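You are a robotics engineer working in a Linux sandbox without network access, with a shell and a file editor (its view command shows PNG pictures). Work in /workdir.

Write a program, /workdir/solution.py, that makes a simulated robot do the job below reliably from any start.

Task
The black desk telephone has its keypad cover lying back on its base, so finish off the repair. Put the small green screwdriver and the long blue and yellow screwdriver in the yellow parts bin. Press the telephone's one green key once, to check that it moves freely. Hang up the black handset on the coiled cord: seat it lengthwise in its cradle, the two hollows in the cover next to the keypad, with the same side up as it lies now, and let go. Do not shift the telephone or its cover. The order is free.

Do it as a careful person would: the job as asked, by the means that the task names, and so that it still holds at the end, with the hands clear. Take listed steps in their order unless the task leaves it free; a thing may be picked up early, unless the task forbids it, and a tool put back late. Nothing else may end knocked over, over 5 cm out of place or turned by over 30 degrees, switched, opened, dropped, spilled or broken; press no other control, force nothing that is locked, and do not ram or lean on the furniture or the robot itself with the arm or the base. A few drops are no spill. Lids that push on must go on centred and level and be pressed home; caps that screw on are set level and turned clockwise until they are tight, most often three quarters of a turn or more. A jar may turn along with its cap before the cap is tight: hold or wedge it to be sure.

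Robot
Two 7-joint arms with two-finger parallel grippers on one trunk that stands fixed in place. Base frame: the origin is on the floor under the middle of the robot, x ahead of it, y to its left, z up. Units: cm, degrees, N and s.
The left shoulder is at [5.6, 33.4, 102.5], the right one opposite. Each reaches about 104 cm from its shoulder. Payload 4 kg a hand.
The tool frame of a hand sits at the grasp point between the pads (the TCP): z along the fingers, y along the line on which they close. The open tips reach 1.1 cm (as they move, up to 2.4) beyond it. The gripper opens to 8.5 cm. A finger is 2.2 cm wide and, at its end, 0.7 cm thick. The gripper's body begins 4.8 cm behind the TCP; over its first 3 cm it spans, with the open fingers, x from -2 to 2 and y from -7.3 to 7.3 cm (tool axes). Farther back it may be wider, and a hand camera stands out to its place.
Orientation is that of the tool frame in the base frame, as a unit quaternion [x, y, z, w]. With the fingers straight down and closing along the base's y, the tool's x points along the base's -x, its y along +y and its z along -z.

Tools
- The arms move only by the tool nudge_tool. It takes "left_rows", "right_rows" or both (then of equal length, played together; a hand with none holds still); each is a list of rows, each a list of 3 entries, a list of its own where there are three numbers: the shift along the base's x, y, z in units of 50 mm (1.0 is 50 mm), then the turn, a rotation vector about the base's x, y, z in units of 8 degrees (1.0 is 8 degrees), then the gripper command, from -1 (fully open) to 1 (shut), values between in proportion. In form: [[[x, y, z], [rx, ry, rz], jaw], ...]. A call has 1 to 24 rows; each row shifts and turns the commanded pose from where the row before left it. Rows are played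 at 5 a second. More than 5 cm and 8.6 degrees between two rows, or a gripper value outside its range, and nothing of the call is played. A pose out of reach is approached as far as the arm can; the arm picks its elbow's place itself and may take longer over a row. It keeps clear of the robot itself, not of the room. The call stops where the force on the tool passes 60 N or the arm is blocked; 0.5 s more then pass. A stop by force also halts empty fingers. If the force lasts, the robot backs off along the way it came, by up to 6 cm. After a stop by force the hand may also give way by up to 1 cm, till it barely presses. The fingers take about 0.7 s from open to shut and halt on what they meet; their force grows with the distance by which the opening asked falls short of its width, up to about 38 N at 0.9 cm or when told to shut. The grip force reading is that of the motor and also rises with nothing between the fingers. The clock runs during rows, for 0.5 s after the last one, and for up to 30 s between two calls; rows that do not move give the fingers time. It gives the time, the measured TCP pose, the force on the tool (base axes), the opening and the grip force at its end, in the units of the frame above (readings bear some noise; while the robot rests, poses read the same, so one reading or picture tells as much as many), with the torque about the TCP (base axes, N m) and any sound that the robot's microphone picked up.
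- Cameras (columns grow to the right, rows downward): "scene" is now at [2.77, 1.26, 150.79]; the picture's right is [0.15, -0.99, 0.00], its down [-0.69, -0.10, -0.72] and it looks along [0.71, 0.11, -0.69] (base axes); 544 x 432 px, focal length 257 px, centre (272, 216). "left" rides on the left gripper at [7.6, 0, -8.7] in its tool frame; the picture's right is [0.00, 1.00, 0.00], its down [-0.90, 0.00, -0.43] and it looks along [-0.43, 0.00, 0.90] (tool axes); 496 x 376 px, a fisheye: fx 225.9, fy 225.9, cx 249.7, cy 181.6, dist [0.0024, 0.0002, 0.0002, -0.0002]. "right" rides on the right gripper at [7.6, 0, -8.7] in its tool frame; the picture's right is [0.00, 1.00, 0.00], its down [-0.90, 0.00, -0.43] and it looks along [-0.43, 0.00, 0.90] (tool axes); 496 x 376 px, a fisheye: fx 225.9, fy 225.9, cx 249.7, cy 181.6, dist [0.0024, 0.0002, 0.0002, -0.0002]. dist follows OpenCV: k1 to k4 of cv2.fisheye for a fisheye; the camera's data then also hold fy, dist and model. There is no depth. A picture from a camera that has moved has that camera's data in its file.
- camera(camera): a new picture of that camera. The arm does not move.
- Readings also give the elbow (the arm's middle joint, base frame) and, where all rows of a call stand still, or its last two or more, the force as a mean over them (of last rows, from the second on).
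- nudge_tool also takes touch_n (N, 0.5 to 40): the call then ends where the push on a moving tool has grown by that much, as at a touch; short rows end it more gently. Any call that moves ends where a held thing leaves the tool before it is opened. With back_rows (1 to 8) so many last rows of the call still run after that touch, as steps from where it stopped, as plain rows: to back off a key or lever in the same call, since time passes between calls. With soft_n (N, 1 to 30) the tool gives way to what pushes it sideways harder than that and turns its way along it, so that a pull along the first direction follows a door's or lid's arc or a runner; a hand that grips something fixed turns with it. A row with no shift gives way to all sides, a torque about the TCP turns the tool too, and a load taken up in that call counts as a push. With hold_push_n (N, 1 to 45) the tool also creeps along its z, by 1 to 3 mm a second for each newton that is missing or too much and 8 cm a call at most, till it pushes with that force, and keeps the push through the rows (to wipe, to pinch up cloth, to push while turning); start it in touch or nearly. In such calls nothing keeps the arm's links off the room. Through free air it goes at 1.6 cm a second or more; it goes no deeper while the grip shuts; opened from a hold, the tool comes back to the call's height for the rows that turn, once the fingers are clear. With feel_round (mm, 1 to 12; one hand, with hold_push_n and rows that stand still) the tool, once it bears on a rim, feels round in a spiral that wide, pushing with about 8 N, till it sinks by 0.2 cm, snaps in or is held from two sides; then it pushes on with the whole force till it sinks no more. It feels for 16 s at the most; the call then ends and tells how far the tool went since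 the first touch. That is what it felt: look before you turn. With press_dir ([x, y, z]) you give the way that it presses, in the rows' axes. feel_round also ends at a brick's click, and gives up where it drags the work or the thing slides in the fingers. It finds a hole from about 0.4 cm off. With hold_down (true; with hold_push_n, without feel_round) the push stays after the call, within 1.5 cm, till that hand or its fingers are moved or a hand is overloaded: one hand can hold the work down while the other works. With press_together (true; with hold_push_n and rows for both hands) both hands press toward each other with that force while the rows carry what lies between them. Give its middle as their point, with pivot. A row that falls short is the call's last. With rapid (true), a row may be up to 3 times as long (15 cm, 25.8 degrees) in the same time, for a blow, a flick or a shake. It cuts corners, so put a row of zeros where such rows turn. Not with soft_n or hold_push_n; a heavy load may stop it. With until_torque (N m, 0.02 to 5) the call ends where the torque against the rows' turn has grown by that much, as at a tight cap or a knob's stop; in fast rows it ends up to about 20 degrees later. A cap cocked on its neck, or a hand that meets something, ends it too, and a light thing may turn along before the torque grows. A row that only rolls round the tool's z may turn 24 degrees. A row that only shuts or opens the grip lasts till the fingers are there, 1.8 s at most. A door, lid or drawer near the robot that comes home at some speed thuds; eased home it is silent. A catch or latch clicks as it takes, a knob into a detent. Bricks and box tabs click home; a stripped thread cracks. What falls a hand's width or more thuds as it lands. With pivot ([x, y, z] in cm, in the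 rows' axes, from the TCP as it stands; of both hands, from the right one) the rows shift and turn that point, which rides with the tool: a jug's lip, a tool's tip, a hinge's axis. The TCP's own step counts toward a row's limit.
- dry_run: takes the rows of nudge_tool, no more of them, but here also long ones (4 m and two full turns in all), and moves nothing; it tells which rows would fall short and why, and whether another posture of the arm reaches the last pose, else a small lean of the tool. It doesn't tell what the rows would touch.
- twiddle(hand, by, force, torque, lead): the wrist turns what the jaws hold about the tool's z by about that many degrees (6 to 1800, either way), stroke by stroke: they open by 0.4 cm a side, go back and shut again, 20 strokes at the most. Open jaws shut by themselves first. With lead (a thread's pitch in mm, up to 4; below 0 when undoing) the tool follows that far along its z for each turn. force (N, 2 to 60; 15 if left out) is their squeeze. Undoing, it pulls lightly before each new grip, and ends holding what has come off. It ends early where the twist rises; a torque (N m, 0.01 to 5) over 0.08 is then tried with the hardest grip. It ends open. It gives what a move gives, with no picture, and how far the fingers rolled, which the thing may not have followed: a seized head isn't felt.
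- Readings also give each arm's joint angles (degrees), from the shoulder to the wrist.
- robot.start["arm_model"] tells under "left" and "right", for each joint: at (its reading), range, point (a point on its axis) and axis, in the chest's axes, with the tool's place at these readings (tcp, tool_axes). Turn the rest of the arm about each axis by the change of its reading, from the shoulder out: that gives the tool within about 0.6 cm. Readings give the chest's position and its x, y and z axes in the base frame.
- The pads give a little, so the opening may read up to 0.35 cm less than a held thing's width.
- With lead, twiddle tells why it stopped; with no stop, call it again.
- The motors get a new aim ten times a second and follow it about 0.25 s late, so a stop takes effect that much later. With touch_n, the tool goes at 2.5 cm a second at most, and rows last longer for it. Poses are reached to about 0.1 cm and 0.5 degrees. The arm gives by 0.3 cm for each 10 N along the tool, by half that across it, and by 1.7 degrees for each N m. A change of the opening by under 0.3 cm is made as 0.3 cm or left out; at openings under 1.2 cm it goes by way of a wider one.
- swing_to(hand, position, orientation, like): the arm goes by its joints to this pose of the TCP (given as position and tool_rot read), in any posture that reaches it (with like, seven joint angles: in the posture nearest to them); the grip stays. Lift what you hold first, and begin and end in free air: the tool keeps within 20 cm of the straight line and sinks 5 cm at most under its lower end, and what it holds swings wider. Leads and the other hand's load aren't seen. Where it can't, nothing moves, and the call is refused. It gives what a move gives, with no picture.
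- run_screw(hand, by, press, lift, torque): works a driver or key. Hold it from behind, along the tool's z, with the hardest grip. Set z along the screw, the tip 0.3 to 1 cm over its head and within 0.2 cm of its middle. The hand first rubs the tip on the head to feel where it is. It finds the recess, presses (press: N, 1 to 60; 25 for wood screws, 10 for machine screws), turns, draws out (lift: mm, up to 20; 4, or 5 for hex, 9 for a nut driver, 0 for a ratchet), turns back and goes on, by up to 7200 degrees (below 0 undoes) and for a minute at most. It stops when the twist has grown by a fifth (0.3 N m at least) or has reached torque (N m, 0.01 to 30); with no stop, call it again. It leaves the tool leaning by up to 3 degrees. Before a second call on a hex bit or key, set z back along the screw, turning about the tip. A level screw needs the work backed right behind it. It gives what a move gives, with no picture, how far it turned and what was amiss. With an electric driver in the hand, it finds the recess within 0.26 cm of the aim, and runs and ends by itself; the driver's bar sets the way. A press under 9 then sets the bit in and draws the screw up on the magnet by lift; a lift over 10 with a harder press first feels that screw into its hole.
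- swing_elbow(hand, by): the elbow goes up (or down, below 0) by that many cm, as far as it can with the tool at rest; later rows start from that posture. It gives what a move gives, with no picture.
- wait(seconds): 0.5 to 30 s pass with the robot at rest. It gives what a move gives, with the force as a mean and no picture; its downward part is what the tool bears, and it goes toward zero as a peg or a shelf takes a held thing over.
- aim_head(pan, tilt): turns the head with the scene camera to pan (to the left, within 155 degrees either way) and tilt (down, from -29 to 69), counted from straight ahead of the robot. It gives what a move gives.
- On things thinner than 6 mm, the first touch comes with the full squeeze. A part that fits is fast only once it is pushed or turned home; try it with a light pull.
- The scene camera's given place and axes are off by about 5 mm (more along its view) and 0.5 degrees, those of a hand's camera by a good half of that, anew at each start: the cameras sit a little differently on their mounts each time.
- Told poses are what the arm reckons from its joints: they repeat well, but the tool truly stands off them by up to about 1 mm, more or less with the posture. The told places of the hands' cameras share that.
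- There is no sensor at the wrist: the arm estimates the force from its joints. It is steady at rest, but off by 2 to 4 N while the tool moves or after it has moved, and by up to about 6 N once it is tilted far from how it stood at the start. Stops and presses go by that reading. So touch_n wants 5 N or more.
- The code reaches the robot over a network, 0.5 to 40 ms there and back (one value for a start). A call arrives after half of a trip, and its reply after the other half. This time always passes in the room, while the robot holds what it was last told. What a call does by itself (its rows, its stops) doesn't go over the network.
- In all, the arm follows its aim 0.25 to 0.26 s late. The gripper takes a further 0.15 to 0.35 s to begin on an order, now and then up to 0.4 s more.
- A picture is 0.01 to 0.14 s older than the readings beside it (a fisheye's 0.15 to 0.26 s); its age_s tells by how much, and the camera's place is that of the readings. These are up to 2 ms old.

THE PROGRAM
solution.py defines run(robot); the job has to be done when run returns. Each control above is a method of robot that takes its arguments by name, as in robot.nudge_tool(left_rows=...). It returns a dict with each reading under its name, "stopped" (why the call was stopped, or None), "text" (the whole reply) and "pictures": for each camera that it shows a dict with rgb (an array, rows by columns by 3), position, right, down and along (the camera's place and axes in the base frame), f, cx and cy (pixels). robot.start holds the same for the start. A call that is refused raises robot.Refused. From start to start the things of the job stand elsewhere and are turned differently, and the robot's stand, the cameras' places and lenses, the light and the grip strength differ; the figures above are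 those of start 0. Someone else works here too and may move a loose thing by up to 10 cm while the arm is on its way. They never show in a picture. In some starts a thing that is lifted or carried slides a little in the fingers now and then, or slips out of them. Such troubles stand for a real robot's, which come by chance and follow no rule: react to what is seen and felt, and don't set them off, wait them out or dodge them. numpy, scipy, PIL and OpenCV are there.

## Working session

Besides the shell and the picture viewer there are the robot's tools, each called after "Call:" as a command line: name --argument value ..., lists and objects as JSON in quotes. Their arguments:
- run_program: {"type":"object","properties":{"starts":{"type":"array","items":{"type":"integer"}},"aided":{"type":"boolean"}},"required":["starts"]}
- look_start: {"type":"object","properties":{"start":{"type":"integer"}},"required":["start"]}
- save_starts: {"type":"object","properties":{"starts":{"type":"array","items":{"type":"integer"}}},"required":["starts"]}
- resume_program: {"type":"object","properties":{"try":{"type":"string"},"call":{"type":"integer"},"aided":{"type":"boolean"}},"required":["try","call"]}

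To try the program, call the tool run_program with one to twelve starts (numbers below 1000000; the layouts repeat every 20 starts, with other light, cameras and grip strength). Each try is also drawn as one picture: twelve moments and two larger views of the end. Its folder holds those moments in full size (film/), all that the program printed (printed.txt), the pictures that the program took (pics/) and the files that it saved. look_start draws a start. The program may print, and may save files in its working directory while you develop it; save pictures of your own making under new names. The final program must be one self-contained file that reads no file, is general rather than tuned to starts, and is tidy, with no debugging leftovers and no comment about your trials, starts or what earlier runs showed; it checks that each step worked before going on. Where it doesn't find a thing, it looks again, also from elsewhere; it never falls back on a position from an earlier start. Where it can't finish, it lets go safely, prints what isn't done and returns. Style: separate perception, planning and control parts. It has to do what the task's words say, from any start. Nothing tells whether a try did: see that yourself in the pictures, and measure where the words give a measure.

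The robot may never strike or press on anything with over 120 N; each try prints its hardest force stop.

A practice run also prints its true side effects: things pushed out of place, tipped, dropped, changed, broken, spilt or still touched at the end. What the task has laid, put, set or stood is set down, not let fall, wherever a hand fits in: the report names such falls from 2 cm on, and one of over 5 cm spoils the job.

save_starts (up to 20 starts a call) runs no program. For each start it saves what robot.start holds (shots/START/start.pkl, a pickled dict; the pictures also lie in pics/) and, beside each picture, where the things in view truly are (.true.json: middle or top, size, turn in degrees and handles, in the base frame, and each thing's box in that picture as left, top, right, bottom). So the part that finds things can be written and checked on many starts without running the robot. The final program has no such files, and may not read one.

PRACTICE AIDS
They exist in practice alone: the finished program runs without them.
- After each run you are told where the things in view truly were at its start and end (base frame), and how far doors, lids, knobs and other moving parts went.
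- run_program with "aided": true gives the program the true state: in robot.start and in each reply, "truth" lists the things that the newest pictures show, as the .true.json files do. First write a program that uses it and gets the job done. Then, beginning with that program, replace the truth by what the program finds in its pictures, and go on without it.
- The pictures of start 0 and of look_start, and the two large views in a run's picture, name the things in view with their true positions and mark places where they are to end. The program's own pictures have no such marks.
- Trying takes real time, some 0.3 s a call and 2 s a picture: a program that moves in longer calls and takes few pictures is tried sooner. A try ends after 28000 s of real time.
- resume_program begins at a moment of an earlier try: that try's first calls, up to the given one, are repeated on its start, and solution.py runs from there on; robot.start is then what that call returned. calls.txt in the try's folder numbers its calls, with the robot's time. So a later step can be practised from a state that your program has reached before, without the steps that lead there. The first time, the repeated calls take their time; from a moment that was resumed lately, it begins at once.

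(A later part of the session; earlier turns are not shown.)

Call:
resume_program --try "021_start37" --call 157

```text
start 37: the program ran to its end; ended at 399 s after 27 calls; force stops 0; side effects: handset is still touched; picture: runs/022_start37/film.png
truly, at the start (base frame, cm): green screwdriver middle [71.7, 0.3, 75.6], turned -132.0 degrees; parts bin middle [60.5, 22.3, 81.2], turned -45.0 degrees; blue screwdriver middle [69.5, -18.2, 75.9], turned -141.0 degrees; telephone handset middle [40.8, 7.0, 77.0], turned 166.0 degrees; handset cradle top [53.4, -9.9, 77.7], turned -45.0 degrees; star key middle [52.8, -17.1, 78.2], slid to -0.0 (shut 0.0, open 0.2); seven key middle [54.1, -15.8, 78.3], slid to -0.0 (shut 0.0, open 0.2); zero key middle [54.3, -18.6, 78.2], slid to -0.0 (shut 0.0, open 0.2); eight key middle [55.6, -17.4, 78.3], slid to -0.0 (shut 0.0, open 0.2); four key middle [55.4, -14.5, 78.5], slid to -0.0 (shut 0.0, open 0.2); hash key middle [55.9, -20.2, 78.2], slid to -0.0 (shut 0.0, open 0.2); nine key middle [57.2, -18.9, 78.3], slid to -0.0 (shut 0.0, open 0.2); one key middle [56.7, -13.2, 78.7], slid to -0.0 (shut 0.0, open 0.2); coiled cord middle [46.3, 10.5, 75.5]; telephone cover middle [57.9, -12.8, 78.0], turned -45.0 degrees; hook switch middle [58.3, -5.0, 78.6], slid to -0.0 (shut 0.0, open 0.6)
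truly, at the end (base frame, cm): green screwdriver middle [57.7, 18.0, 76.0], turned -177.0 degrees; parts bin middle [60.5, 22.3, 81.2], turned -45.0 degrees; blue screwdriver middle [60.5, 22.7, 76.3], turned 13.0 degrees; speaker key middle [57.7, -21.9, 78.2], slid to -0.0 (shut 0.0, open 0.2); telephone handset middle [45.5, -2.1, 87.6], turned -45.0 degrees; handset cradle top [53.3, -9.8, 77.7], turned -45.0 degrees; coiled cord middle [45.7, -7.4, 78.5]; hook switch middle [58.2, -4.9, 78.6], slid to -0.0 (shut 0.0, open 0.6); strip of black tape middle [34.1, -5.6, 75.0], turned -45.0 degrees; one key middle [56.6, -13.2, 78.7], slid to -0.0 (shut 0.0, open 0.2); four key middle [55.3, -14.5, 78.5], slid to -0.0 (shut 0.0, open 0.2); mute key middle [58.2, -12.0, 78.8], slid to -0.0 (shut 0.0, open 0.2); seven key middle [54.0, -15.8, 78.3], slid to -0.0 (shut 0.0, open 0.2); volume key middle [59.4, -10.7, 79.0], slid to -0.0 (shut 0.0, open 0.2); star key middle [52.7, -17.0, 78.2], slid to -0.0 (shut 0.0, open 0.2); telephone cover middle [57.9, -12.8, 78.0], turned -45.0 degrees
truly, parts that move: star key slides from 0 (shut) to 2 (open) mm: -0 at the start, -0 to -0 on the way, -0 at the end; seven key slides from 0 (shut) to 2 (open) mm: -0 at the start, -0 to -0 on the way, -0 at the end; zero key slides from 0 (shut) to 2 (open) mm: -0 at the start, -0 to -0 on the way, -0 at the end; eight key slides from 0 (shut) to 2 (open) mm: -0 at the start, -0 to -0 on the way, -0 at the end; four key slides from 0 (shut) to 2 (open) mm: -0 at the start, -0 to -0 on the way, -0 at the end; hash key slides from 0 (shut) to 2 (open) mm: -0 at the start, -0 to -0 on the way, -0 at the end; nine key slides from 0 (shut) to 2 (open) mm: -0 at the start, -0 to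 -0 on the way, -0 at the end; one key slides from 0 (shut) to 2 (open) mm: -0 at the start, -0 to -0 on the way, -0 at the end
[0.  0.  0.  0.  0.  0.  0.  0.  0.  0.  0.  0.  0.  0.  0.  0.  0.  0.
 0.  0.  0.  0.  0.  0.  0.  0.  0.  0.  0.  0.  0.  0.  0.  0.  0.  0.
 0.1 0.1 0.2 0.2 0.3 0.4 0.4 0.5 0.6 0.6 0.7 0.8 0.8 0.9]
```

```bash
cd /workdir; ls; ls dev src runs | head -150; wc -l src/*; cat dev/build.sh; cat dev/expc.py
```

```text
dev
pics
runs
shots
solution.py
src
start0
view
dev:
brief.sh
build.sh
colstat.py
ed.py
exp1.py
exp2.py
exp3.py
exp4.py
exp5.py
expc.py
geo.py
h1.py
h2.py
h3.py
h4.py
h5.py
h6.py
h7.py
h8.py
hooks.py
k1.py
k2.py
k3.py
k4.py
k5.py
k6.py
k7.py
k8.py
kin.py
layouts.py
lib.py
log.sh
m1.py
m2.py
m3.py
m4.py
m5.py
m6.py
mont.py
motion.py
mount2L.npy
mounts2.npz
p2.py
phys1.py
plantest.py
plantest2.py
plantest3.py
slides.py
summ.py
t1.py
t2.py
t3.py
t4.py
t5.py
t6.py
t7.py
t8.py
t9.py

runs:
002_start5
003_start0
004_start2
005_start2
006_start5
007_start5
008_start2
009_start2
010_start2
011_start0
011_start1
011_start5
012_start1
013_start1
014_start1
015_start1
016_start1
017_start20
017_start21
017_start23
017_start25
018_start20
019_start20
019_start24
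019_start30
019_start39
020_start22
020_start26
020_start27
020_start28
020_start30
020_start44
021_start29
021_start31
021_start32
021_start33
021_start34
021_start35
021_start36
021_start37
021_start38
021_start40
021_start41
021_start47
022_start37

src:
a_geometry.py
b_shapes.py
c_perception.py
d_planning.py
e_control.py
f_job.py
  101 src/a_geometry.py
  201 src/b_shapes.py
  550 src/c_perception.py
  379 src/d_planning.py
  162 src/e_control.py
  401 src/f_job.py
 1794 total
#!/bin/bash
cd /workdir
if [ "$1" = final ]; then cat src/[a-f]_*.py > solution.py; else cat src/[a-f]_*.py dev/hooks.py > solution.py; fi
python -c "import ast,sys; ast.parse(open('solution.py').read())" && python -c "import solution" && wc -l solution.py

VARIANT = __V__
def run(robot):
    r = dict(robot.start)
    arm = Arm.__new__(Arm); arm.robot, arm.side, arm.readings = robot, "left", r
    arm.reach = Reach("left", (5.6, 33.4, 102.5)); arm.mount_error = np.eye(4); arm.clicks = 0
    arm.aim, arm.jaw = arm.pose, 1.0
    phone = shift(57.97, -12.79, 75) @ turn("z", -45)
    lying = HANDSET.lying(40.81, 6.95, -104.2); start = arm.pose; hold = inv(start) @ lying
    lift, height, level = VARIANT
    arm.glide(shift(z=lift) @ start, 1.5); arm.look()
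    goal = shift(*(-11.0 * phone[:3, 0])) @ shift(z=height - 2.8) @ phone @ PHONE.CRADLE @ inv(hold)
    U = np.eye(4)
    if level: U[:3, :3] = (inv(start) @ tool_pose((0, 0, 0), heading(start)))[:3, :3]
    poses = arm.reach.path(arm.aim @ U, goal @ U, 2.5) @ inv(U)
    print(np.round(arm.reach.strain(poses), 1))
    for k in range(1, len(poses), 9):
        arm.travel(poses[k:k + 9]); robot.camera(camera="scene"); arm.look()
```

```bash
cd /workdir; cat src/a_geometry.py src/b_shapes.py
```

```text
"""Finish the telephone repair: press the green key, stow both screwdrivers, hang up the handset.

The parts, in order: geometry, shapes, perception, planning, control and the job itself.
Lengths are in cm, angles in degrees, and a pose is a 4 x 4 matrix in the robot's base frame.
"""
import contextlib
import copy
import itertools
from dataclasses import dataclass
from functools import lru_cache

import cv2
import numpy as np
from numpy.linalg import inv, norm
from scipy import ndimage
from scipy.optimize import least_squares
from scipy.spatial import Delaunay
from scipy.spatial.transform import Rotation

# ======================================================================================
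# Geometry
# ======================================================================================


def shift(x=0.0, y=0.0, z=0.0):
    """The pose of a translation; arrays give a stack of poses."""
    offset = np.stack(np.broadcast_arrays(x, y, z), -1)
    pose = np.tile(np.eye(4), offset.shape[:-1] + (1, 1))
    pose[..., :3, 3] = offset
    return pose


def turn(axis, degrees):
    """The pose of a rotation about "x", "y" or "z"; an array gives a stack of poses."""
    i, j = {"x": (1, 2), "y": (2, 0), "z": (0, 1)}[axis]
    angle = np.radians(degrees)
    pose = np.tile(np.eye(4), np.shape(angle) + (1, 1))
    pose[..., i, i] = pose[..., j, j] = np.cos(angle)
    pose[..., j, i], pose[..., i, j] = np.sin(angle), -np.sin(angle)
    return pose


def rigid(position, rotation):
    pose = shift(*position)
    pose[:3, :3] = rotation.as_matrix()
    return pose


def twist(values):
    """The pose of three shifts and a rotation vector."""
    return rigid(values[:3], Rotation.from_rotvec(values[3:], degrees=True))


def origin(pose):
    return pose[..., :3, 3]


def rotation_of(pose):
    return Rotation.from_matrix(pose[..., :3, :3])


def heading(pose):
    return np.degrees(np.arctan2(pose[..., 1, 0], pose[..., 0, 0]))


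def mapped(pose, points):
    """Rows of points, taken from the frame of each pose to the frame around it."""
    return np.asarray(points, float) @ np.swapaxes(pose[..., :3, :3], -1, -2) + pose[..., None, :3, 3]


def apart(a, b):
    """The distance and the angle between two poses."""
    return norm(origin(a) - origin(b)), np.degrees(rotation_of(inv(a) @ b).magnitude())


def within(a, b, distance, angle):
    return bool(np.less(apart(a, b), (distance, angle)).all())


def wrapped(degrees):
    return (degrees + 180.0) % 360.0 - 180.0


def combinations(*choices):
    """Every combination of the choices, as one flat array for each."""
    return [grid.ravel() for grid in np.meshgrid(*choices, indexing="ij")]


def along_line(corners, step=1.0):
    """Points at most a step apart on the line through the corners."""
    corners = np.asarray(corners, float)
    pieces = [np.linspace(a, b, int(norm(b - a) / step) + 1, endpoint=False)
              for a, b in zip(corners, corners[1:])]
    return np.vstack(pieces + [corners[-1:]])


def tool_pose(position, yaw, lean=0.0, roll=0.0):
    """Fingers down, the camera's side toward yaw, the tips swung toward that side by lean."""
    return shift(*position) @ turn("z", yaw) @ turn("x", roll) @ turn("y", -lean) @ turn("x", 180.0)


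# ======================================================================================
# Shapes: what the hand and the things look like, each in its own frame
# ======================================================================================

TABLE = 75.0
WIDE_OPEN = 8.5
CAMERA_MOUNT = shift(7.6, 0.0, -8.7) @ turn("y", -25.5) @ turn("z", 90.0)


def finger_reach(opening):
    """How far the tips stand beyond the TCP."""
    return np.sqrt(5.75 ** 2 - (opening / 2 - 0.57) ** 2) - 3.3


def finger_outline(opening):
    """Corners (half thickness, y, z) along a finger's outside, from its pad to the palm."""
    pad, tip = opening / 2, finger_reach(opening)
    swing = np.radians(40.06) - np.arcsin((pad - 0.57) / 5.75)
    knuckle_y = 3.81 + 3.15 * np.cos(swing) + 0.41 * np.sin(swing)
    knuckle_z = -8.35 + 3.15 * np.sin(swing) - 0.41 * np.cos(swing)
    return np.array([(1.1, pad, tip), (1.1, pad + 0.75, tip), (1.1, pad + 0.8, tip - 2.6),
                     (1.5, pad + 3.15, tip - 4.7), (1.5, knuckle_y, knuckle_z + 0.4),
                     (1.5, knuckle_y, knuckle_z - 0.5), (1.5, 3.75, -9.3)])


def mirrored(points, sides=(1, -1)):
    return np.vstack([np.asarray(points) * (x, y, 1) for y in sides for x in (1, -1)])


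@lru_cache(maxsize=None)
def hand_points(opening):
    """Points on the edges of the fingers, palm, wrist and cameras."""
    ring = np.radians(np.arange(0, 91, 30))
    rings = [np.c_[radius * np.cos(ring), radius * np.sin(ring), np.full(len(ring), z)]
             for radius, z in ((3.75, -9.5), (3.75, -12.0), (4.7, -14.0), (4.7, -17.0), (4.7, -21.0))]
    boxes = [(6.6, 1.5, -9.6), (9.2, 1.5, -8.3), (10.2, 1.5, -10.4), (5.0, 1.5, -10.5),
             (-5.4, 2.0, -8.1), (-5.4, 2.0, -12.2), (-2.8, 2.0, -8.1), (7.5, 4.5, -14.0), (7.5, 4.5, -17.0)]
    return np.vstack([mirrored(along_line(finger_outline(opening), 1.2)), mirrored(np.vstack(rings)),
                      boxes, np.multiply(boxes, (1, -1, 1))])


def hand_pieces(opening):
    """The corners of convex pieces that cover what a hand's camera sees of its own hand."""
    outline = finger_outline(opening)
    _, pad, tip = outline[0]
    finger = (np.vstack([outline[:3], (1.1, pad, tip - 3.9)]),
              np.vstack([outline[2:], (1.95, pad + 0.1, tip - 4.1), (1.95, 0.7, -8.3)]))
    palm = mirrored([(2.0, 3.0, -5.7), (3.75, 3.75, -9.3)])
    return [mirrored(piece, (side,)) for piece in finger for side in (1, -1)] + [palm]


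def corners_of(box):
    """The corners of a box, which is given by its lowest and its highest one."""
    return np.array(list(itertools.product(*np.transpose(box))))


def pieces_of(solid, pose):
    return [mapped(pose, corners_of(box)) for box in solid.boxes]


def middle_of(solid, pose):
    return origin(pose @ solid.middle)


@dataclass(eq=False)
class Shape:
    """A loose thing as a union of balls (x, y, z, radius), long in x.

    grips gives the places on that axis where it may be taken, the best first, and its width there.
    """
    name: str
    colour: str
    body: np.ndarray
    width: float
    grips: dict
    rest_height: float
    droop: float

    @property
    def middle(self):
        return shift(self.body[:, 0].mean())

    @property
    def parts(self):
        return [self.body]

    @property
    def boxes(self):
        return [((part[:, :3] - part[:, 3:]).min(0), (part[:, :3] + part[:, 3:]).max(0)) for part in self.parts]

    @property
    def edges(self):
        """Points on the long edges of the boxes around it."""
        return np.vstack([along_line(ends, 2.0) for box in self.boxes for ends in zip(*np.split(corners_of(box), 2))])

    def lying(self, x, y, yaw, floor=TABLE):
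        return shift(x, y, floor + self.rest_height) @ turn("z", yaw) @ turn("y", self.droop)

    def gaps(self, pose, eye, rays):
        """By how much each ray from the eye misses what has the thing's colour; negative where it hits."""
        centres = mapped(pose, self.body[:, :3]) - eye
        return (np.sqrt(np.maximum((centres ** 2).sum(1) - (rays @ centres.T) ** 2, 0)) - self.body[:, 3]).min(1)


@dataclass(eq=False)
class Screwdriver(Shape):
    """The body is the handle, whose cap and inlays have the trim colour; x runs toward the tip."""
    trim: str
    cap_edge: float
    shaft: np.ndarray

    @property
    def parts(self):
        return [self.body, self.shaft]

    @property
    def rod(self):
        """A few of its balls, from end to end."""
        return np.vstack([self.body[::4], self.shaft[::-5]])

    def gaps(self, pose, eye, rays):
        start, ways = mapped(inv(pose), [eye])[0], rays @ pose[:3, :3]
        across = norm(ways[:, 1:], axis=1)
        nearest = -(ways[:, 1:] @ start[1:]) / across
        depth = np.sqrt(np.maximum(self.body[0, 3] ** 2 + nearest ** 2 - start[1:] @ start[1:], 0))
        into_cap = (self.cap_edge - start[0]) * across - (nearest - depth) * ways[:, 0]
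        return np.maximum(super().gaps(pose, eye, rays), into_cap)


def turned_profile(*profile):
    """Balls that fill a round part, from pairs (x, radius)."""
    x, radius = along_line(profile, 0.35).T
    return np.c_[x, 0 * x, 0 * x, radius]


def rounded_bar(radius, *sections):
    """Balls that fill a bar with rounded edges, from sections (x, half width, top, bottom)."""
    return np.array([(x, y, z, radius) for x, half, top, bottom in along_line(sections, 0.8)
                     for y in np.linspace(radius - half, half - radius, 5)
                     for z in np.linspace(top - radius, bottom + radius, 1 + int(top - bottom > 2.2 * radius))])


BLUE = Screwdriver("blue screwdriver", "blue",
                   turned_profile((-9.6, 1.38), (-8.0, 1.34), (-5.5, 1.18), (-3.6, 0.96), (-2.54, 1.12)),
                   width=2.7, grips={-5.7: 2.7, -3.6: 2.2, -6.5: 2.75, -7.3: 2.8, 0.8: 0.6, 2.5: 0.6, 5.0: 0.6},
                   rest_height=0.9, droop=3.0, trim="yellow", cap_edge=-9.95,
                   shaft=turned_profile((-1.4, 0.3), (10.7, 0.3)))
GREEN = Screwdriver("green screwdriver", "green",
                    turned_profile((-5.25, 0.77), (-0.4, 0.77), (0.7, 0.5), (1.36, 0.53)),
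                    width=1.55, grips=dict.fromkeys((-2.2, -1.2, -3.2, -4.2), 1.55), rest_height=0.63, droop=3.0,
                    trim="dark", cap_edge=-5.2, shaft=turned_profile((1.8, 0.15), (5.8, 0.15)))

# The handset's frame is in the middle of its bar; x runs toward the earpiece.
HANDSET = Shape("handset", "dark",
                rounded_bar(0.95, (-8.67, 2.03, -0.45, -2.57), (-7.45, 2.22, -0.05, -3.0), (-5.3, 2.24, 0.1, -2.8),
                            (-3.55, 2.13, 0.55, -1.35), (0.0, 2.1, 1.0, -0.9), (3.15, 2.18, 0.72, -1.4),
                            (5.0, 2.32, 0.36, -3.0), (7.75, 2.42, -0.23, -3.0), (8.62, 2.14, -0.42, -2.56)),
                width=4.4, grips={0.0: 4.4}, rest_height=3.0, droop=0.0)


class Bin:
    """The bin's frame is on the table under its middle; y runs from its low front to its back."""
    name, colour, middle = "parts bin", "yellow", np.eye(4)
    HEIGHT, FRONT_HEIGHT, FLOOR = 12.5, 6.5, 0.3
    INNER_X, INNER_Y, LEDGE_Y = 6.95, 11.1, 10.2
    body = mirrored([(7.15, 11.3, 0.0), (7.5, 11.65, HEIGHT)])
    boxes = [((-7.5, -11.75, 0.0), (7.5, 11.75, HEIGHT))]
    # The walls as a hand inside meets them: the sides, the back with its ledge, the front and its two posts.
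    walls = [((-30.0, -12.0, 0.0), (-7.1, 30.0, HEIGHT)), ((7.1, -12.0, 0.0), (30.0, 30.0, HEIGHT)),
             ((-30.0, LEDGE_Y, 0.0), (30.0, 30.0, HEIGHT)), ((-30.0, -30.0, 0.0), (30.0, -INNER_Y, FRONT_HEIGHT)),
             ((-30.0, -30.0, 0.0), (-5.0, -INNER_Y, HEIGHT)), ((5.0, -30.0, 0.0), (30.0, -INNER_Y, HEIGHT))]

    def encloses(self, point):
        return abs(point[0]) < self.INNER_X + 0.2 and abs(point[1]) < self.INNER_Y + 0.2

    def gaps(self, pose, eye, rays):
        corners = mapped(pose, self.body) - eye
        normals = np.array([np.cross(a, b) for a, b in itertools.permutations(corners, 2)])
        normals /= norm(normals, axis=1, keepdims=True)
        outward = normals[(normals @ corners.T < 1e-6).all(1)]
        return (rays @ outward.T).max(1) * norm(corners, axis=1).mean()


class Phone:
    """The telephone's frame is on the table under its cover's middle; y runs from the keys to the display."""
    name, middle = "telephone", np.eye(4)
    KEY_PLANE = shift(z=3.97) @ turn("x", 5.0)
    KEY_TRAVEL = 0.3
    # Each key's x, y, width and length in that plane; the green one comes first.
    KEYS = np.array([(6.31, -6.6, 1.93, 1.06)]
                    + [(x, y, 1.75, 1.27) for x in (-0.66, 1.57, 3.8) for y in (-6.7, -4.87, -3.03, -1.19)]
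                    + [(6.31, y, 1.5, 0.82) for y in (-4.92, -3.59, -2.27, -0.94)])
    GREEN_KEY = KEY_PLANE @ shift(*KEYS[0, :2])
    KEYPAD = KEY_PLANE @ shift(3.0, -3.8)
    # The pose of the handset in the cradle's two hollows.
    CRADLE = shift(-5.3, -1.15, 2.8) @ turn("x", 5.0) @ turn("z", 90.0) @ shift(z=HANDSET.rest_height)
    boxes = [((-8.75, -8.9, 0.0), (8.75, 9.1, 3.7)), ((-8.2, -0.8, 0.0), (8.2, 8.8, 4.5)),
             ((-8.8, -7.0, 0.0), (9.0, 11.4, 3.4))]


BIN, PHONE = Bin(), Phone()
```

```bash
cd /workdir; cat src/c_perception.py
```

```text
# ======================================================================================
# Perception: from pictures to the poses of things
# ======================================================================================

WORK_AREA = (62.0, 8.0, 60.0)  # x, y and radius of what the arms can reach on the table

# How far a thing may shift along and turn about each of its axes in a fit.
ON_TABLE = (3.0, 3.0, 0.0, 0.0, 0.0, 20.0)
UNTURNED = (3.0, 3.0, 0.0, 0.0, 0.0, 0.0)
IN_FINGERS = (1.5, 0.15, 0.0, 0.0, 0.0, 2.0)


def morphed(mask, operation, radius):
    disc = cv2.getStructuringElement(cv2.MORPH_ELLIPSE, (2 * radius + 1, 2 * radius + 1))
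    return cv2.morphologyEx(mask.astype(np.uint8), operation, disc) > 0


def convex_patches(mask):
    """Each patch of a mask, filled out to its convex hull."""
    filled = np.zeros(mask.shape, np.uint8)
    for contour in cv2.findContours(mask.astype(np.uint8), cv2.RETR_EXTERNAL, cv2.CHAIN_APPROX_SIMPLE)[0]:
        cv2.fillConvexPoly(filled, cv2.convexHull(contour), 1)
    return filled > 0


def plane_grid(frame, half, cell):
    """A square of points in a frame's xy plane; rows follow y and columns x."""
    steps = np.arange(-round(half / cell), round(half / cell) + 1) * cell
    x, y = np.meshgrid(steps, steps)
    return origin(frame) + x[..., None] * frame[:3, 0] + y[..., None] * frame[:3, 1]


class View:
    """A picture with its camera; blocked marks the pixels that are not to be used."""

    def __init__(self, picture, mount_error=np.eye(4)):
        axes = np.transpose([picture[name] for name in ("right", "down", "along")])
        self.told = rigid(picture["position"], Rotation.from_matrix(axes))
        self.pose = self.told @ mount_error
        self.focal = np.array([picture["f"], picture.get("fy", picture["f"])])
        self.centre = np.array([picture["cx"], picture["cy"]])
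        self.fisheye = np.r_[1.0, picture["dist"]] if picture.get("model") == "fisheye" else None
        rgb = cv2.GaussianBlur(np.asarray(picture["rgb"], np.float32), (0, 0), 0.6)
        self.rgb = rgb / self.white(rgb)
        self.pixels = np.stack(np.indices(rgb.shape[:2])[::-1], -1)
        self.blocked = np.zeros(rgb.shape[:2], bool)
        self.area = WORK_AREA
        if self.fisheye is not None:
            self.blocked = norm(self.pixels - self.centre, axis=-1) > rgb.shape[1] / 2 - 8
            self.area = (*(self.eye + 15.0 * self.pose[:3, 2])[:2], 32.0)

    @property
    def eye(self):
        return origin(self.pose)

    @staticmethod
    def white(rgb):
        """The colour of the white table, as the mean of the brighter among the nearly grey pixels."""
        level = rgb.max(-1)
        grey = (rgb.min(-1) > 0.78 * level) & (level > 90)
        if grey.mean() < 0.02:
            return np.percentile(level, 98)
        low, high = np.percentile(level[grey], (50, 85))
        return rgb[grey & (level >= low) & (level <= high)].mean(0)

    def project(self, points, pose=None):
        pose = self.pose if pose is None else pose
        local = (points - origin(pose)) @ pose[:3, :3]
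        if self.fisheye is None:
            return self.centre + self.focal * local[..., :2] / np.maximum(local[..., 2:], 1e-3)
        radius = norm(local[..., :2], axis=-1, keepdims=True) + 1e-9
        angle = np.arctan2(radius, local[..., 2:])
        return self.centre + self.focal * local[..., :2] * angle * np.polyval(self.fisheye[::-1], angle ** 2) / radius

    def rays(self, pixels):
        flat = (pixels - self.centre) / self.focal
        radius = norm(flat, axis=-1, keepdims=True) + 1e-9
        angle = np.arctan(radius) if self.fisheye is None else radius / np.polyval(self.fisheye[::-1], radius ** 2)
        return np.concatenate([flat / radius * np.sin(angle), np.cos(angle)], -1) @ self.pose[:3, :3].T

    def pixel_size(self, solid, pose):
        return norm(middle_of(solid, pose) - self.eye) / self.focal[0]

    def sample(self, image, points):
        """The image's values where a row or a grid of points shows; 0 beyond its border."""
        pixels = np.float32(self.project(points)).reshape(-1, points.shape[-2], 2)
        return cv2.remap(np.float32(image), pixels, None, cv2.INTER_LINEAR).reshape(points.shape[:-1] + image.shape[2:])

    def shown(self, points):
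        return self.sample(~self.blocked, points) > 0.99

    def shows(self, solid, pose, share=1.0):
        return self.shown(mapped(pose, solid.body[:, :3])).mean() >= share

    def covered(self, pieces):
        """The pixels behind convex pieces, each given by its corners."""
        mask = np.zeros(self.blocked.shape, np.uint8)
        for corners in pieces:
            edges = np.vstack([np.linspace(a, b, 7) for a, b in itertools.combinations(corners, 2)])
            edges = edges[(edges - self.eye) @ self.pose[:3, 2] > 0]
            if len(edges):
                cv2.fillConvexPoly(mask, cv2.convexHull(np.int32(self.project(edges).clip(-1e4, 1e4))), 1)
        return morphed(mask, cv2.MORPH_DILATE, 4)

    def remounted(self, mount_error):
        view = copy.copy(self)
        view.pose = self.told @ mount_error
        return view

    def without(self, pieces):
        view = copy.copy(self)
        view.blocked = self.blocked | self.covered(pieces)
        return view

    def mask(self, colour):
        red, green, blue = np.moveaxis(self.rgb, -1, 0)
        level, spread = self.rgb.mean(-1), np.ptp(self.rgb, axis=-1)
        if colour == "yellow":
            mask = (green - blue > np.maximum(0.22 * red, 1.3 * (red - green)) + 0.015) & (green < 1.08 * red)
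        elif colour == "blue":
            mask = blue - np.maximum(red, green) > np.maximum(np.maximum(0.2 * blue, 0.06), 1.6 * (green - red))
        elif colour == "green":
            mask = green - np.maximum(red, blue) > np.maximum(0.17 * green, 0.045)
        elif colour == "white":
            surroundings = ndimage.grey_closing(level, 7)
            mask = (level > np.maximum(0.4, 0.85 * surroundings)) & (spread < 0.28 * level)
        else:
            mask = (level < 0.4) & (spread < 0.15)
        return mask & ~self.blocked


def matches(view, image, template, cell, height, area, yaws, count):
    """The places (x, y, yaw, score) where an image, seen from above, is most like a template."""
    flat = view.sample(image, plane_grid(shift(*area[:2], height), area[2], cell))
    middle, found = len(flat) // 2, []
    floor_of_contrast = np.float32(np.indices(flat.shape).sum(0) % 2 * 0.1)
    for yaw in yaws:
        turned = cv2.warpAffine(flat, cv2.getRotationMatrix2D((middle, middle), float(yaw), 1.0), flat.shape)
        scores = cv2.matchTemplate(turned + floor_of_contrast, template, cv2.TM_CCOEFF_NORMED)
        for _ in range(count):
            _, score, _, corner = cv2.minMaxLoc(scores)
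            cv2.circle(scores, corner, min(template.shape), -1.0, -1)
            local = (np.add(corner, np.array(template.shape[::-1]) // 2) - middle) * cell
            found.append((*(area[:2] + turn("z", yaw)[:2, :2] @ local), yaw, score))
    kept = []
    for place in sorted(found, key=lambda place: -place[3]):
        if len(kept) < count and all(np.hypot(place[0] - x, place[1] - y) > 4 for x, y, *_ in kept):
            kept.append(place)
    return kept


# ---- loose things and the bin: by their outlines ----


def silhouette(view, solid, pose):
    """The pixels of the solid's colour, with the marks on it filled in and thin lines left out."""
    mask, pixel = view.mask(solid.colour), view.pixel_size(solid, pose)
    if solid is HANDSET:
        return morphed(morphed(mask, cv2.MORPH_OPEN, int(0.6 / pixel) + 1), cv2.MORPH_CLOSE, 2)
    if isinstance(solid, Screwdriver):
        mask |= convex_patches(morphed(mask, cv2.MORPH_CLOSE, 2)) & view.mask(solid.trim)
    return ndimage.binary_fill_holes(morphed(mask, cv2.MORPH_CLOSE, int(0.4 / pixel) + 1))


def close_by(view, solid, pose, pixels, margin):
    """Which pixels look at most a margin past the ball around the solid."""
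    points = mapped(pose, solid.body[:, :3])
    middle = points.mean(0)
    return norm(np.cross(view.rays(pixels), middle - view.eye), axis=-1) < norm(points - middle, axis=1).max() + margin


def edge_rays(view, solid, pose, margin):
    """The rays just inside, just outside and right on the edge of a solid's colour, near the solid."""
    mask = silhouette(view, solid, pose)
    usable = ~morphed(view.blocked, cv2.MORPH_DILATE, 2)
    inner, outer = [], []
    for step in ((0, 1), (0, -1), (1, 0), (-1, 0)):
        edge = view.pixels[mask & usable & ~ndimage.shift(mask, step, order=0, mode="nearest")]
        inner.append(edge)
        outer.append(edge - step[::-1])
    inner, outer = np.vstack(inner), np.vstack(outer)
    near = np.flatnonzero(close_by(view, solid, pose, inner, margin))
    inner, outer = (pixels[near[::len(near) // 800 + 1]] for pixels in (inner, outer))
    return view.rays(inner), view.rays(outer), view.rays((inner + outer) / 2)


def fit_outline(view, solid, pose, freedom, reach=1.5):
    """Moves a solid till its outline lies on the edge of its colour, which is looked for within reach."""
    inner, outer, between = edge_rays(view, solid, pose, 2.0 + 2 * reach)
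    free, pixel = np.flatnonzero(freedom), view.pixel_size(solid, pose)

    def posed(values):
        motion = np.zeros(6)
        motion[free] = values[:-1] * np.take(freedom, free)
        return pose @ solid.middle @ twist(motion) @ inv(solid.middle)

    # The last value is by how much the colour spreads beyond the true outline.
    values = np.zeros(len(free) + 1)
    for band in np.geomspace(reach, max(0.2, 2 * pixel), 4):
        inside, outside = (solid.gaps(posed(values), view.eye, rays) for rays in (inner, outer))
        rays = between[(np.abs(inside) < band) & (outside > inside)]
        if len(rays) < 12:
            break

        def errors(values, rays=rays, scale=band / 3):
            gaps = (solid.gaps(posed(values), view.eye, rays) - 0.3 * pixel * values[-1]) / scale
            return np.r_[np.sign(gaps) * np.sqrt(np.log1p(gaps ** 2)), values]

        values = least_squares(errors, values, diff_step=1e-3, max_nfev=15, xtol=1e-3).x
    return posed(values)


def agreement(view, solid, pose, least_shown=0.3):
    """How well a solid fills a patch of its colour and no more, from 0 to 1; 0 if too little of it shows."""
    stride = 1 if view.fisheye is None else 2
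    pixels = view.pixels[::stride, ::stride].reshape(-1, 2)
    column, row = pixels[close_by(view, solid, pose, pixels, 2.5)].T
    gaps, pixel = solid.gaps(pose, view.eye, view.rays(np.c_[column, row])), view.pixel_size(solid, pose)
    shown, coloured = ~view.blocked[row, column], silhouette(view, solid, pose)[row, column]
    inside, around = gaps < -0.5 * pixel, shown & (gaps > 0.1 + pixel) & (gaps < 0.6 + 2 * pixel)
    in_frame = view.sample(np.ones(view.blocked.shape), mapped(pose, solid.body[:, :3])).mean()
    if (inside & shown).sum() < 12 or in_frame * shown[inside].mean() < least_shown:
        return 0.0
    return max(coloured[inside & shown].mean() - coloured[around].sum() / max(around.sum(), 1), 0.0)


def ground_around(view, shape, pose):
    """The share of a thing's surroundings that has the colour of the table or the bin."""
    beside = shape.width / 2 + np.array((0.8, 1.4, 2.0))
    points = mapped(pose, np.stack(combinations(shape.body[::4, 0], np.r_[beside, -beside], -shape.rest_height), -1))
    return view.sample(view.mask("white") | view.mask("yellow"), points).sum() / (view.shown(points).sum() + 1)


def end_evidence(view, shape, pose):
    """How much speaks for a thing lying this way round: a screwdriver's cap, the handset's cord."""
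    if shape is HANDSET:
        level = view.rgb.mean(-1)
        thin_lines = (1 - level / (ndimage.grey_closing(level, 5) + 0.01)) * ~silhouette(view, shape, pose)
        radius, angle = np.meshgrid(np.arange(1.2, 3.1, 0.2), np.radians(np.arange(110, 251, 4)))
        arcs = mapped(pose, np.stack([radius * np.cos(angle) - 9.3, radius * np.sin(angle), 0 * radius - 2.0], -1))
        return min(4 * np.median(view.sample(thin_lines * ~view.blocked, arcs).max(0)), 1.0)
    x, y = np.meshgrid(shape.cap_edge - np.arange(0.3, 1.2, 0.2), np.linspace(-0.3, 0.3, 5))
    cap = mapped(pose, np.stack([x, y, 0 * x + 0.7 * shape.body[0, 3]], -1))
    return view.sample(view.mask(shape.trim), cap).mean(0).max()


def unevenness(view, shape, pose):
    """How much the edge of a thing's colour strays from its outline."""
    gaps = shape.gaps(pose, view.eye, edge_rays(view, shape, pose, 2.0)[2])
    gaps = np.r_[gaps[np.abs(gaps) < 0.5], 0.0]
    return np.abs(gaps - np.median(gaps)).mean()


def refit_lying(view, shape, pose):
    """A lying thing's pose, fitted from a guess, and how well it agrees with the picture."""
    pose = fit_outline(view, shape, pose, ON_TABLE if view.shows(shape, pose, 0.75) else UNTURNED)
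    pose = shape.lying(*origin(pose)[:2], heading(pose))
    return pose, agreement(view, shape, pose)


def likely_places(view, shape):
    """Rough poses, either way round, at which a picture shows something of a thing's colour and size."""
    cell = shape.width / 9
    grid = plane_grid(shape.middle, np.ptp(shape.body[:, 0]) / 2 + shape.width / 2 + 1.0, cell)
    grid = grid[np.abs(grid[:, 0, 1]) < shape.width / 2 + 1.0]
    template = np.float32((norm(grid[..., None, :2] - shape.body[:, :2], axis=-1) < shape.body[:, 3]).any(-1))
    centre = shape.lying(*view.area[:2], 0.0)
    image = view.mask("dark") if shape is HANDSET else silhouette(view, shape, centre)
    places = matches(view, image, template, cell, origin(centre)[2], view.area, range(0, 180, 10), 3)
    places = [(shape.lying(x, y, yaw) @ inv(shape.middle), likeness) for x, y, yaw, likeness in places]
    return [(pose, likeness) for pose, likeness in places if likeness > 0.5 and view.shows(shape, pose, 0.75)]


def detect_lying(view, shape, earlier=None):
    """The pose of a lying thing, or None; in doubt it is where and as it was earlier."""
    found = []
    for guess, likeness in likely_places(view, shape) + [(earlier, 0.85)] * (earlier is not None):
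        pose, fit = refit_lying(view, shape, guess)
        expected = earlier is not None and norm(middle_of(shape, pose) - middle_of(shape, earlier)) < 12.0
        convincing = fit + likeness > 1.35 if expected else fit + likeness > 1.5 and view.shows(shape, pose)
        if convincing and ground_around(view, shape, pose) > 0.35:
            found.append((fit + 0.2 * likeness, pose))
    if not found:
        return None
    _, pose = max(found, key=lambda pair: pair[0])
    about_turn = shape.middle @ turn("z", 180.0) @ inv(shape.middle)
    ways = [refit_lying(view, shape, guess)[0] for guess in (pose, pose @ about_turn)]
    outline_weight = 30.0 * view.shows(shape, pose)
    return max(ways, key=lambda way: end_evidence(view, shape, way) - outline_weight * unevenness(view, shape, way)
               + 0.3 * (earlier is not None and apart(way, earlier)[1] < 45))


def fit_held(view, shape, pose, grip):
    """The pose of a thing that may have slid or pivoted about its grip, and how well that agrees with the picture.

    One camera tells a pivoting only roughly, so it has to explain the picture much better.
    """
    moves = [(slide, 0.0, pitch) for slide in (0.0, 2.5, -2.5) for pitch in (0, 15, -15, 30, -30, 50, -50)]
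    coloured, found = view.rays(view.pixels[silhouette(view, shape, pose)][::5]), []
    for slide, rise, pitch in moves + [(0.0, -0.7, 0), (0.0, 0.7, 0)]:
        guess = pose @ shift(grip, 0.0, rise) @ turn("y", pitch) @ shift(slide - grip)
        fitted = fit_outline(view, shape, guess, IN_FINGERS)
        fit = agreement(view, shape, fitted) - 0.02 * abs(slide) - 0.07 * abs(rise) - 0.03 * np.sqrt(abs(pitch))
        if fit > 0.8 and not found:
            return fitted, fit
        found.append((fitted, fit, (shape.gaps(fitted, view.eye, coloured) < 0).sum()))
    enough = 0.7 * max(covered * (fit > 0.4) for _, fit, covered in found)
    return max(((fitted, fit) for fitted, fit, covered in found if covered >= enough), key=lambda pair: pair[1])


def detect_bin(view, earlier=None):
    """The pose of the bin, or None; its front is the end with the label and the gap above it."""
    if earlier is not None:
        pose = fit_outline(view, BIN, earlier, ON_TABLE)
        unmoved = within(pose, earlier, 0.7, 3.0)
        if agreement(view, BIN, pose, 0.6 if unmoved else 0.3) > 0.8:
            return pose
        if unmoved and agreement(view, BIN, pose, 0.1) > 0.8:
            return earlier
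    yellow = view.mask("yellow")
    labels, count = ndimage.label(morphed(yellow, cv2.MORPH_OPEN, 2))
    found = []
    for label in 1 + np.argsort(-np.bincount(labels.ravel(), minlength=count + 1)[1:])[:3]:
        ray = view.rays(view.pixels[labels == label].mean(0))
        x, y, _ = view.eye + ray * (TABLE + BIN.HEIGHT / 2 - view.eye[2]) / min(ray[2], -0.05)
        seen_area = (labels == label).sum() * view.pixel_size(BIN, shift(x, y, TABLE)) ** 2
        if seen_area > 100 and np.hypot(x - view.area[0], y - view.area[1]) < view.area[2]:
            poses = [fit_outline(view, BIN, shift(x, y, TABLE) @ turn("z", yaw), ON_TABLE, 4.0)
                     for yaw in range(0, 180, 30)]
            found += [(agreement(view, BIN, pose), pose) for pose in poses]
    score, pose = max(found, key=lambda pair: pair[0], default=(0.0, None))
    if score < 0.7:
        return None
    ways = (pose, pose @ turn("z", 180.0))
    if earlier is not None:
        return min(ways, key=lambda way: apart(way, earlier)[1])
    front = np.stack(combinations(np.arange(-5, 5.1, 0.5), -11.6, np.arange(2, 11.6, 0.5)), -1)
    return max(ways, key=lambda way: view.sample(~yellow & ~view.blocked, mapped(way, front)).mean())


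def showing_in_bin(view, shape, bin_pose):
    """Where a screwdriver's handle shows over the bin's floor, or None."""
    cell = 0.2
    grid = plane_grid(shift(z=BIN.FLOOR + shape.rest_height), BIN.INNER_Y, cell)
    points = mapped(bin_pose, grid[np.abs(grid[..., 0]) < BIN.INNER_X])
    points = points[view.sample(view.mask(shape.colour), points) > 0.5]
    return points.mean(0) if len(points) * cell ** 2 > shape.width else None


# ---- the telephone: by its keys ----


def keypad_template(cell):
    """The brightness of the telephone's cover, seen from above."""
    x, y, _ = np.moveaxis(plane_grid(np.eye(4), round(8.4 / cell) * cell, cell / 3), -1, 0)
    picture = np.full(x.shape, 0.2, np.float32)
    patches = [(3.1, 1.85, 9.2, 3.3, 0.7), (3.1, 6.0, 9.2, 5.0, 0.4), (3.1, 5.6, 7.4, 3.0, 0.85),
               (-5.1, -3.0, 1.6, 1.0, 0.9)] + [(*key, 0.85) for key in PHONE.KEYS]
    for middle_x, middle_y, width, length, level in patches:
        picture[(np.abs(x - middle_x) < width / 2) & (np.abs(y - middle_y) < length / 2)] = level
    return cv2.blur(picture, (3, 3))[::3, ::3].copy()


def detect_phone(view):
    """The rough pose of the telephone, or None; from close by, its keys must show one by one."""
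    level = np.where(view.blocked, 0.3, np.minimum(view.rgb.max(-1), 1.0))
    height = TABLE + origin(PHONE.KEYPAD)[2]
    x, y, yaw, _ = matches(view, level, keypad_template(0.4), 0.4, height, view.area, range(0, 360, 8), 1)[0]
    x, y, yaw, score = matches(view, level, keypad_template(0.2), 0.2, height, (x, y, 11.0), yaw + np.arange(-8, 9), 1)[0]
    pose = shift(x, y, TABLE) @ turn("z", yaw)
    return pose if score > 0.5 and (view.fisheye is None or key_pixels(view, pose)) else None


def key_pixels(view, phone):
    """The pixel of each key's middle, by its number, for the keys that show whole; empty if they are few."""
    cell = 0.04
    grid = plane_grid(phone @ PHONE.KEYPAD, 5.6, cell)
    level, hidden = view.sample(view.rgb.max(-1), grid), ~view.shown(grid)
    low, high = np.percentile(level, (15, 92))
    bright = morphed(level > low + 0.42 * (high - low), cv2.MORPH_CLOSE, 2)
    labels, count = ndimage.label(morphed(ndimage.binary_fill_holes(bright), cv2.MORPH_OPEN, 2))
    found = {}
    for label in range(1, count + 1):
        key = convex_patches(labels == label)
        middle = grid[key].mean(0)
        offsets = norm(PHONE.KEYS[:, :2] - mapped(inv(phone @ PHONE.KEY_PLANE), [middle])[0, :2], axis=1)
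        number = np.argmin(offsets)
        share = key.sum() * cell ** 2 / PHONE.KEYS[number, 2:].prod()
        if offsets[number] < 0.6 and 0.7 < share < 1.3 and not hidden[morphed(key, cv2.MORPH_DILATE, 3)].any():
            found[number] = view.project(middle)
    return found if len(found) >= 8 else {}


def fit_keypad(sightings, phone):
    """The telephone's pose, and how each hand's camera sits off its told place, from (side, view, key pixels)."""
    sides = sorted({side for side, *_ in sightings})
    keys = mapped(PHONE.KEY_PLANE, PHONE.KEYS[:, :3] * (1, 1, 0))

    def unpack(values):
        mount_errors = {side: twist(row * (0.2, 0.2, 0.35, 0.3, 0.3, 0.3))
                        for side, row in zip(sides, values[3:].reshape(-1, 6))}
        return phone @ shift(*values[:2]) @ turn("z", 5 * values[2]), mount_errors

    def errors(values):
        pose, mount_errors = unpack(values)
        offsets = [view.project(mapped(pose, keys[list(pixels)]), view.told @ mount_errors[side]) - list(pixels.values())
                   for side, view, pixels in sightings]
        return np.r_[np.concatenate(offsets).ravel() / 0.7, values]

    return unpack(least_squares(errors, np.zeros(3 + 6 * len(sides)), loss="soft_l1").x)


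def shows_hung_up(view, phone):
    """Whether the handset's mouth end stands out over the telephone's front, as it does from the cradle."""
    end = np.stack(combinations(np.arange(-8.8, -7.5, 0.2), np.arange(-1.2, 1.3, 0.2), -0.3), -1)
    cradle = phone @ PHONE.CRADLE
    return view.sample(view.mask("dark"), mapped(cradle, end)).mean() > 0.8 and bool(key_pixels(view, phone))


# ---- everything together ----


class Clutter:
    """Whatever else stands on the table, as the cells of space that no picture has shown to be empty.

    A cell is empty if the bare table shows behind it, or if two pictures disagree on its colour.
    """
    CELL, HEIGHT, RANGE = 0.4, 5.5, 42.0

    def __init__(self):
        self.levels = TABLE + np.arange(self.CELL / 2, self.HEIGHT + 2.0, self.CELL)
        self.grid = np.stack([plane_grid(shift(*WORK_AREA[:2], z), WORK_AREA[2], self.CELL) for z in self.levels])
        self.darkest, self.brightest = np.ones(self.grid.shape, np.float32), np.zeros(self.grid.shape, np.float32)
        self.open = np.zeros(self.grid.shape[:3], bool)
        self.gaps, self.rooms = np.full(self.open.shape, self.HEIGHT), np.zeros(self.open.shape[1:])

    def index(self, points):
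        """The level, row and column of each point."""
        return np.moveaxis((points - self.grid[0, 0, 0]) / self.CELL, -1, 0)[::-1]

    def carve(self, view):
        _, rows, columns = self.index(view.eye + [[-self.RANGE], [self.RANGE]]).astype(int).clip(0)
        window = np.s_[:, slice(*rows), slice(*columns)]
        table = morphed(view.mask("white"), cv2.MORPH_OPEN, 2)
        seen = view.sample(np.dstack([np.sqrt(view.rgb.clip(0, 1)), ~view.blocked, table]), self.grid[window])
        colours, shown = seen[..., :3], seen[..., 3:4] > 0.99
        np.minimum(self.darkest[window], colours, out=self.darkest[window], where=shown)
        np.maximum(self.brightest[window], colours, out=self.brightest[window], where=shown)
        self.open[window] |= seen[..., 4] > 0.99

    def under(self, pieces):
        """The columns of cells that convex pieces stand in or next to."""
        mask = np.zeros(self.rooms.shape, np.uint8)
        for corners in pieces:
            cv2.fillConvexPoly(mask, cv2.convexHull(np.int32(np.rint(self.index(corners)[:0:-1].T))), 1)
        return morphed(mask, cv2.MORPH_DILATE, 1)

    def settle(self, fixed_pieces, loose_pieces):
        """Works out the distances anew, leaving out the known things; under loose ones the table counts as bare."""
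        self.open |= self.under(loose_pieces)
        spread = (self.brightest - self.darkest).max(-1)
        taken = (spread >= 0) & (spread < 0.3) & ~self.open & ~self.under(fixed_pieces)
        taken[self.levels > TABLE + self.HEIGHT] = False
        standing = ndimage.binary_opening(np.logical_or.accumulate(taken[::-1])[::-1], np.ones((1, 3, 3)))
        self.gaps = ndimage.distance_transform_edt(~standing, self.CELL)
        self.rooms = ndimage.distance_transform_edt(self.open[0], self.CELL)

    def gap(self, points):
        """How far each point is from the clutter."""
        return ndimage.map_coordinates(self.gaps, self.index(points), order=1, mode="nearest")

    def room(self, points):
        """How far the table is bare around each point."""
        return ndimage.map_coordinates(self.rooms, self.index(points)[1:], order=0, mode="nearest")


class Scene:
    """What is known of the bench: the poses of the things on it and the clutter between them."""

    def __init__(self):
        self.poses, self.sightings, self.footprints = {}, [], []
        self.clutter = Clutter()

    def pieces(self, *solids):
        return [piece for solid in solids if solid in self.poses for piece in pieces_of(solid, self.poses[solid])]

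    def over_table(self, points):
        """Which points lie between places where things were seen, and so surely within the table's edges."""
        return Delaunay(np.vstack(self.footprints)[:, :2]).find_simplex(points[..., :2]) >= 0

    def over_bin(self, point):
        return BIN in self.poses and BIN.encloses(mapped(inv(self.poses[BIN]), [point])[0])

    def in_bin(self, shape):
        return shape in self.poses and self.over_bin(middle_of(shape, self.poses[shape]))

    def lay(self, shape, pose):
        """Notes that a thing lies below a pose, on the table or on the bin's floor."""
        floor = TABLE + BIN.FLOOR * self.over_bin(middle_of(shape, pose))
        self.poses[shape] = shape.lying(*origin(pose)[:2], heading(pose), floor)

    def locate(self, view, solid):
        """Looks for a thing in a picture and keeps its pose; returns whether it shows."""
        if isinstance(solid, Shape):
            view = view.without(self.pieces(PHONE)) if solid is HANDSET else view
            if (pose := detect_lying(view, solid, self.poses.get(solid))) is not None:
                self.lay(solid, pose)
        elif (pose := detect_bin(view, self.poses.get(BIN)) if solid is BIN else detect_phone(view)) is not None:
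            self.poses[solid] = pose
        if pose is not None:
            self.footprints += self.pieces(solid)
        return pose is not None

    def take_in(self, view, *left_out):
        """Updates the clutter and the things in a picture, unless they are known to be elsewhere."""
        for solid in (BIN, HANDSET, BLUE, GREEN):
            in_view = solid is BIN or solid not in self.poses or view.shows(solid, self.poses[solid])
            if in_view and solid not in left_out:
                self.locate(view, solid)
        self.map_clutter(view)

    def map_clutter(self, *views):
        for view in views:
            self.clutter.carve(view.without(self.pieces(PHONE, BIN)))
        self.clutter.settle(self.pieces(PHONE, BIN), self.pieces(BLUE, GREEN, HANDSET))

    def measure_keypad(self, side, view):
        """Refines the telephone's pose by a hand's picture; returns the cameras' mount errors, or None."""
        phone = self.poses[PHONE]
        pixels = key_pixels(view, phone) if self.sightings else {}
        if not pixels:
            phone = detect_phone(view)
            if phone is None:
                return None
            pixels = key_pixels(view, phone)
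            if apart(phone, self.poses[PHONE])[0] > 1.5:
                self.sightings.clear()
        self.sightings.append((side, view, pixels))
        self.poses[PHONE], mount_errors = fit_keypad(self.sightings, phone)
        return mount_errors

    def look_into_bin(self, view):
        """Returns the screwdrivers that show in the bin, and notes them there."""
        inside = {shape: showing_in_bin(view, shape, self.poses[BIN]) for shape in (BLUE, GREEN)}
        for shape, handle in inside.items():
            if handle is not None and not self.in_bin(shape):
                self.lay(shape, shift(*handle) @ turn("z", heading(self.poses[BIN]) + 90.0) @ inv(shape.middle))
        return {shape for shape, handle in inside.items() if handle is not None}
```

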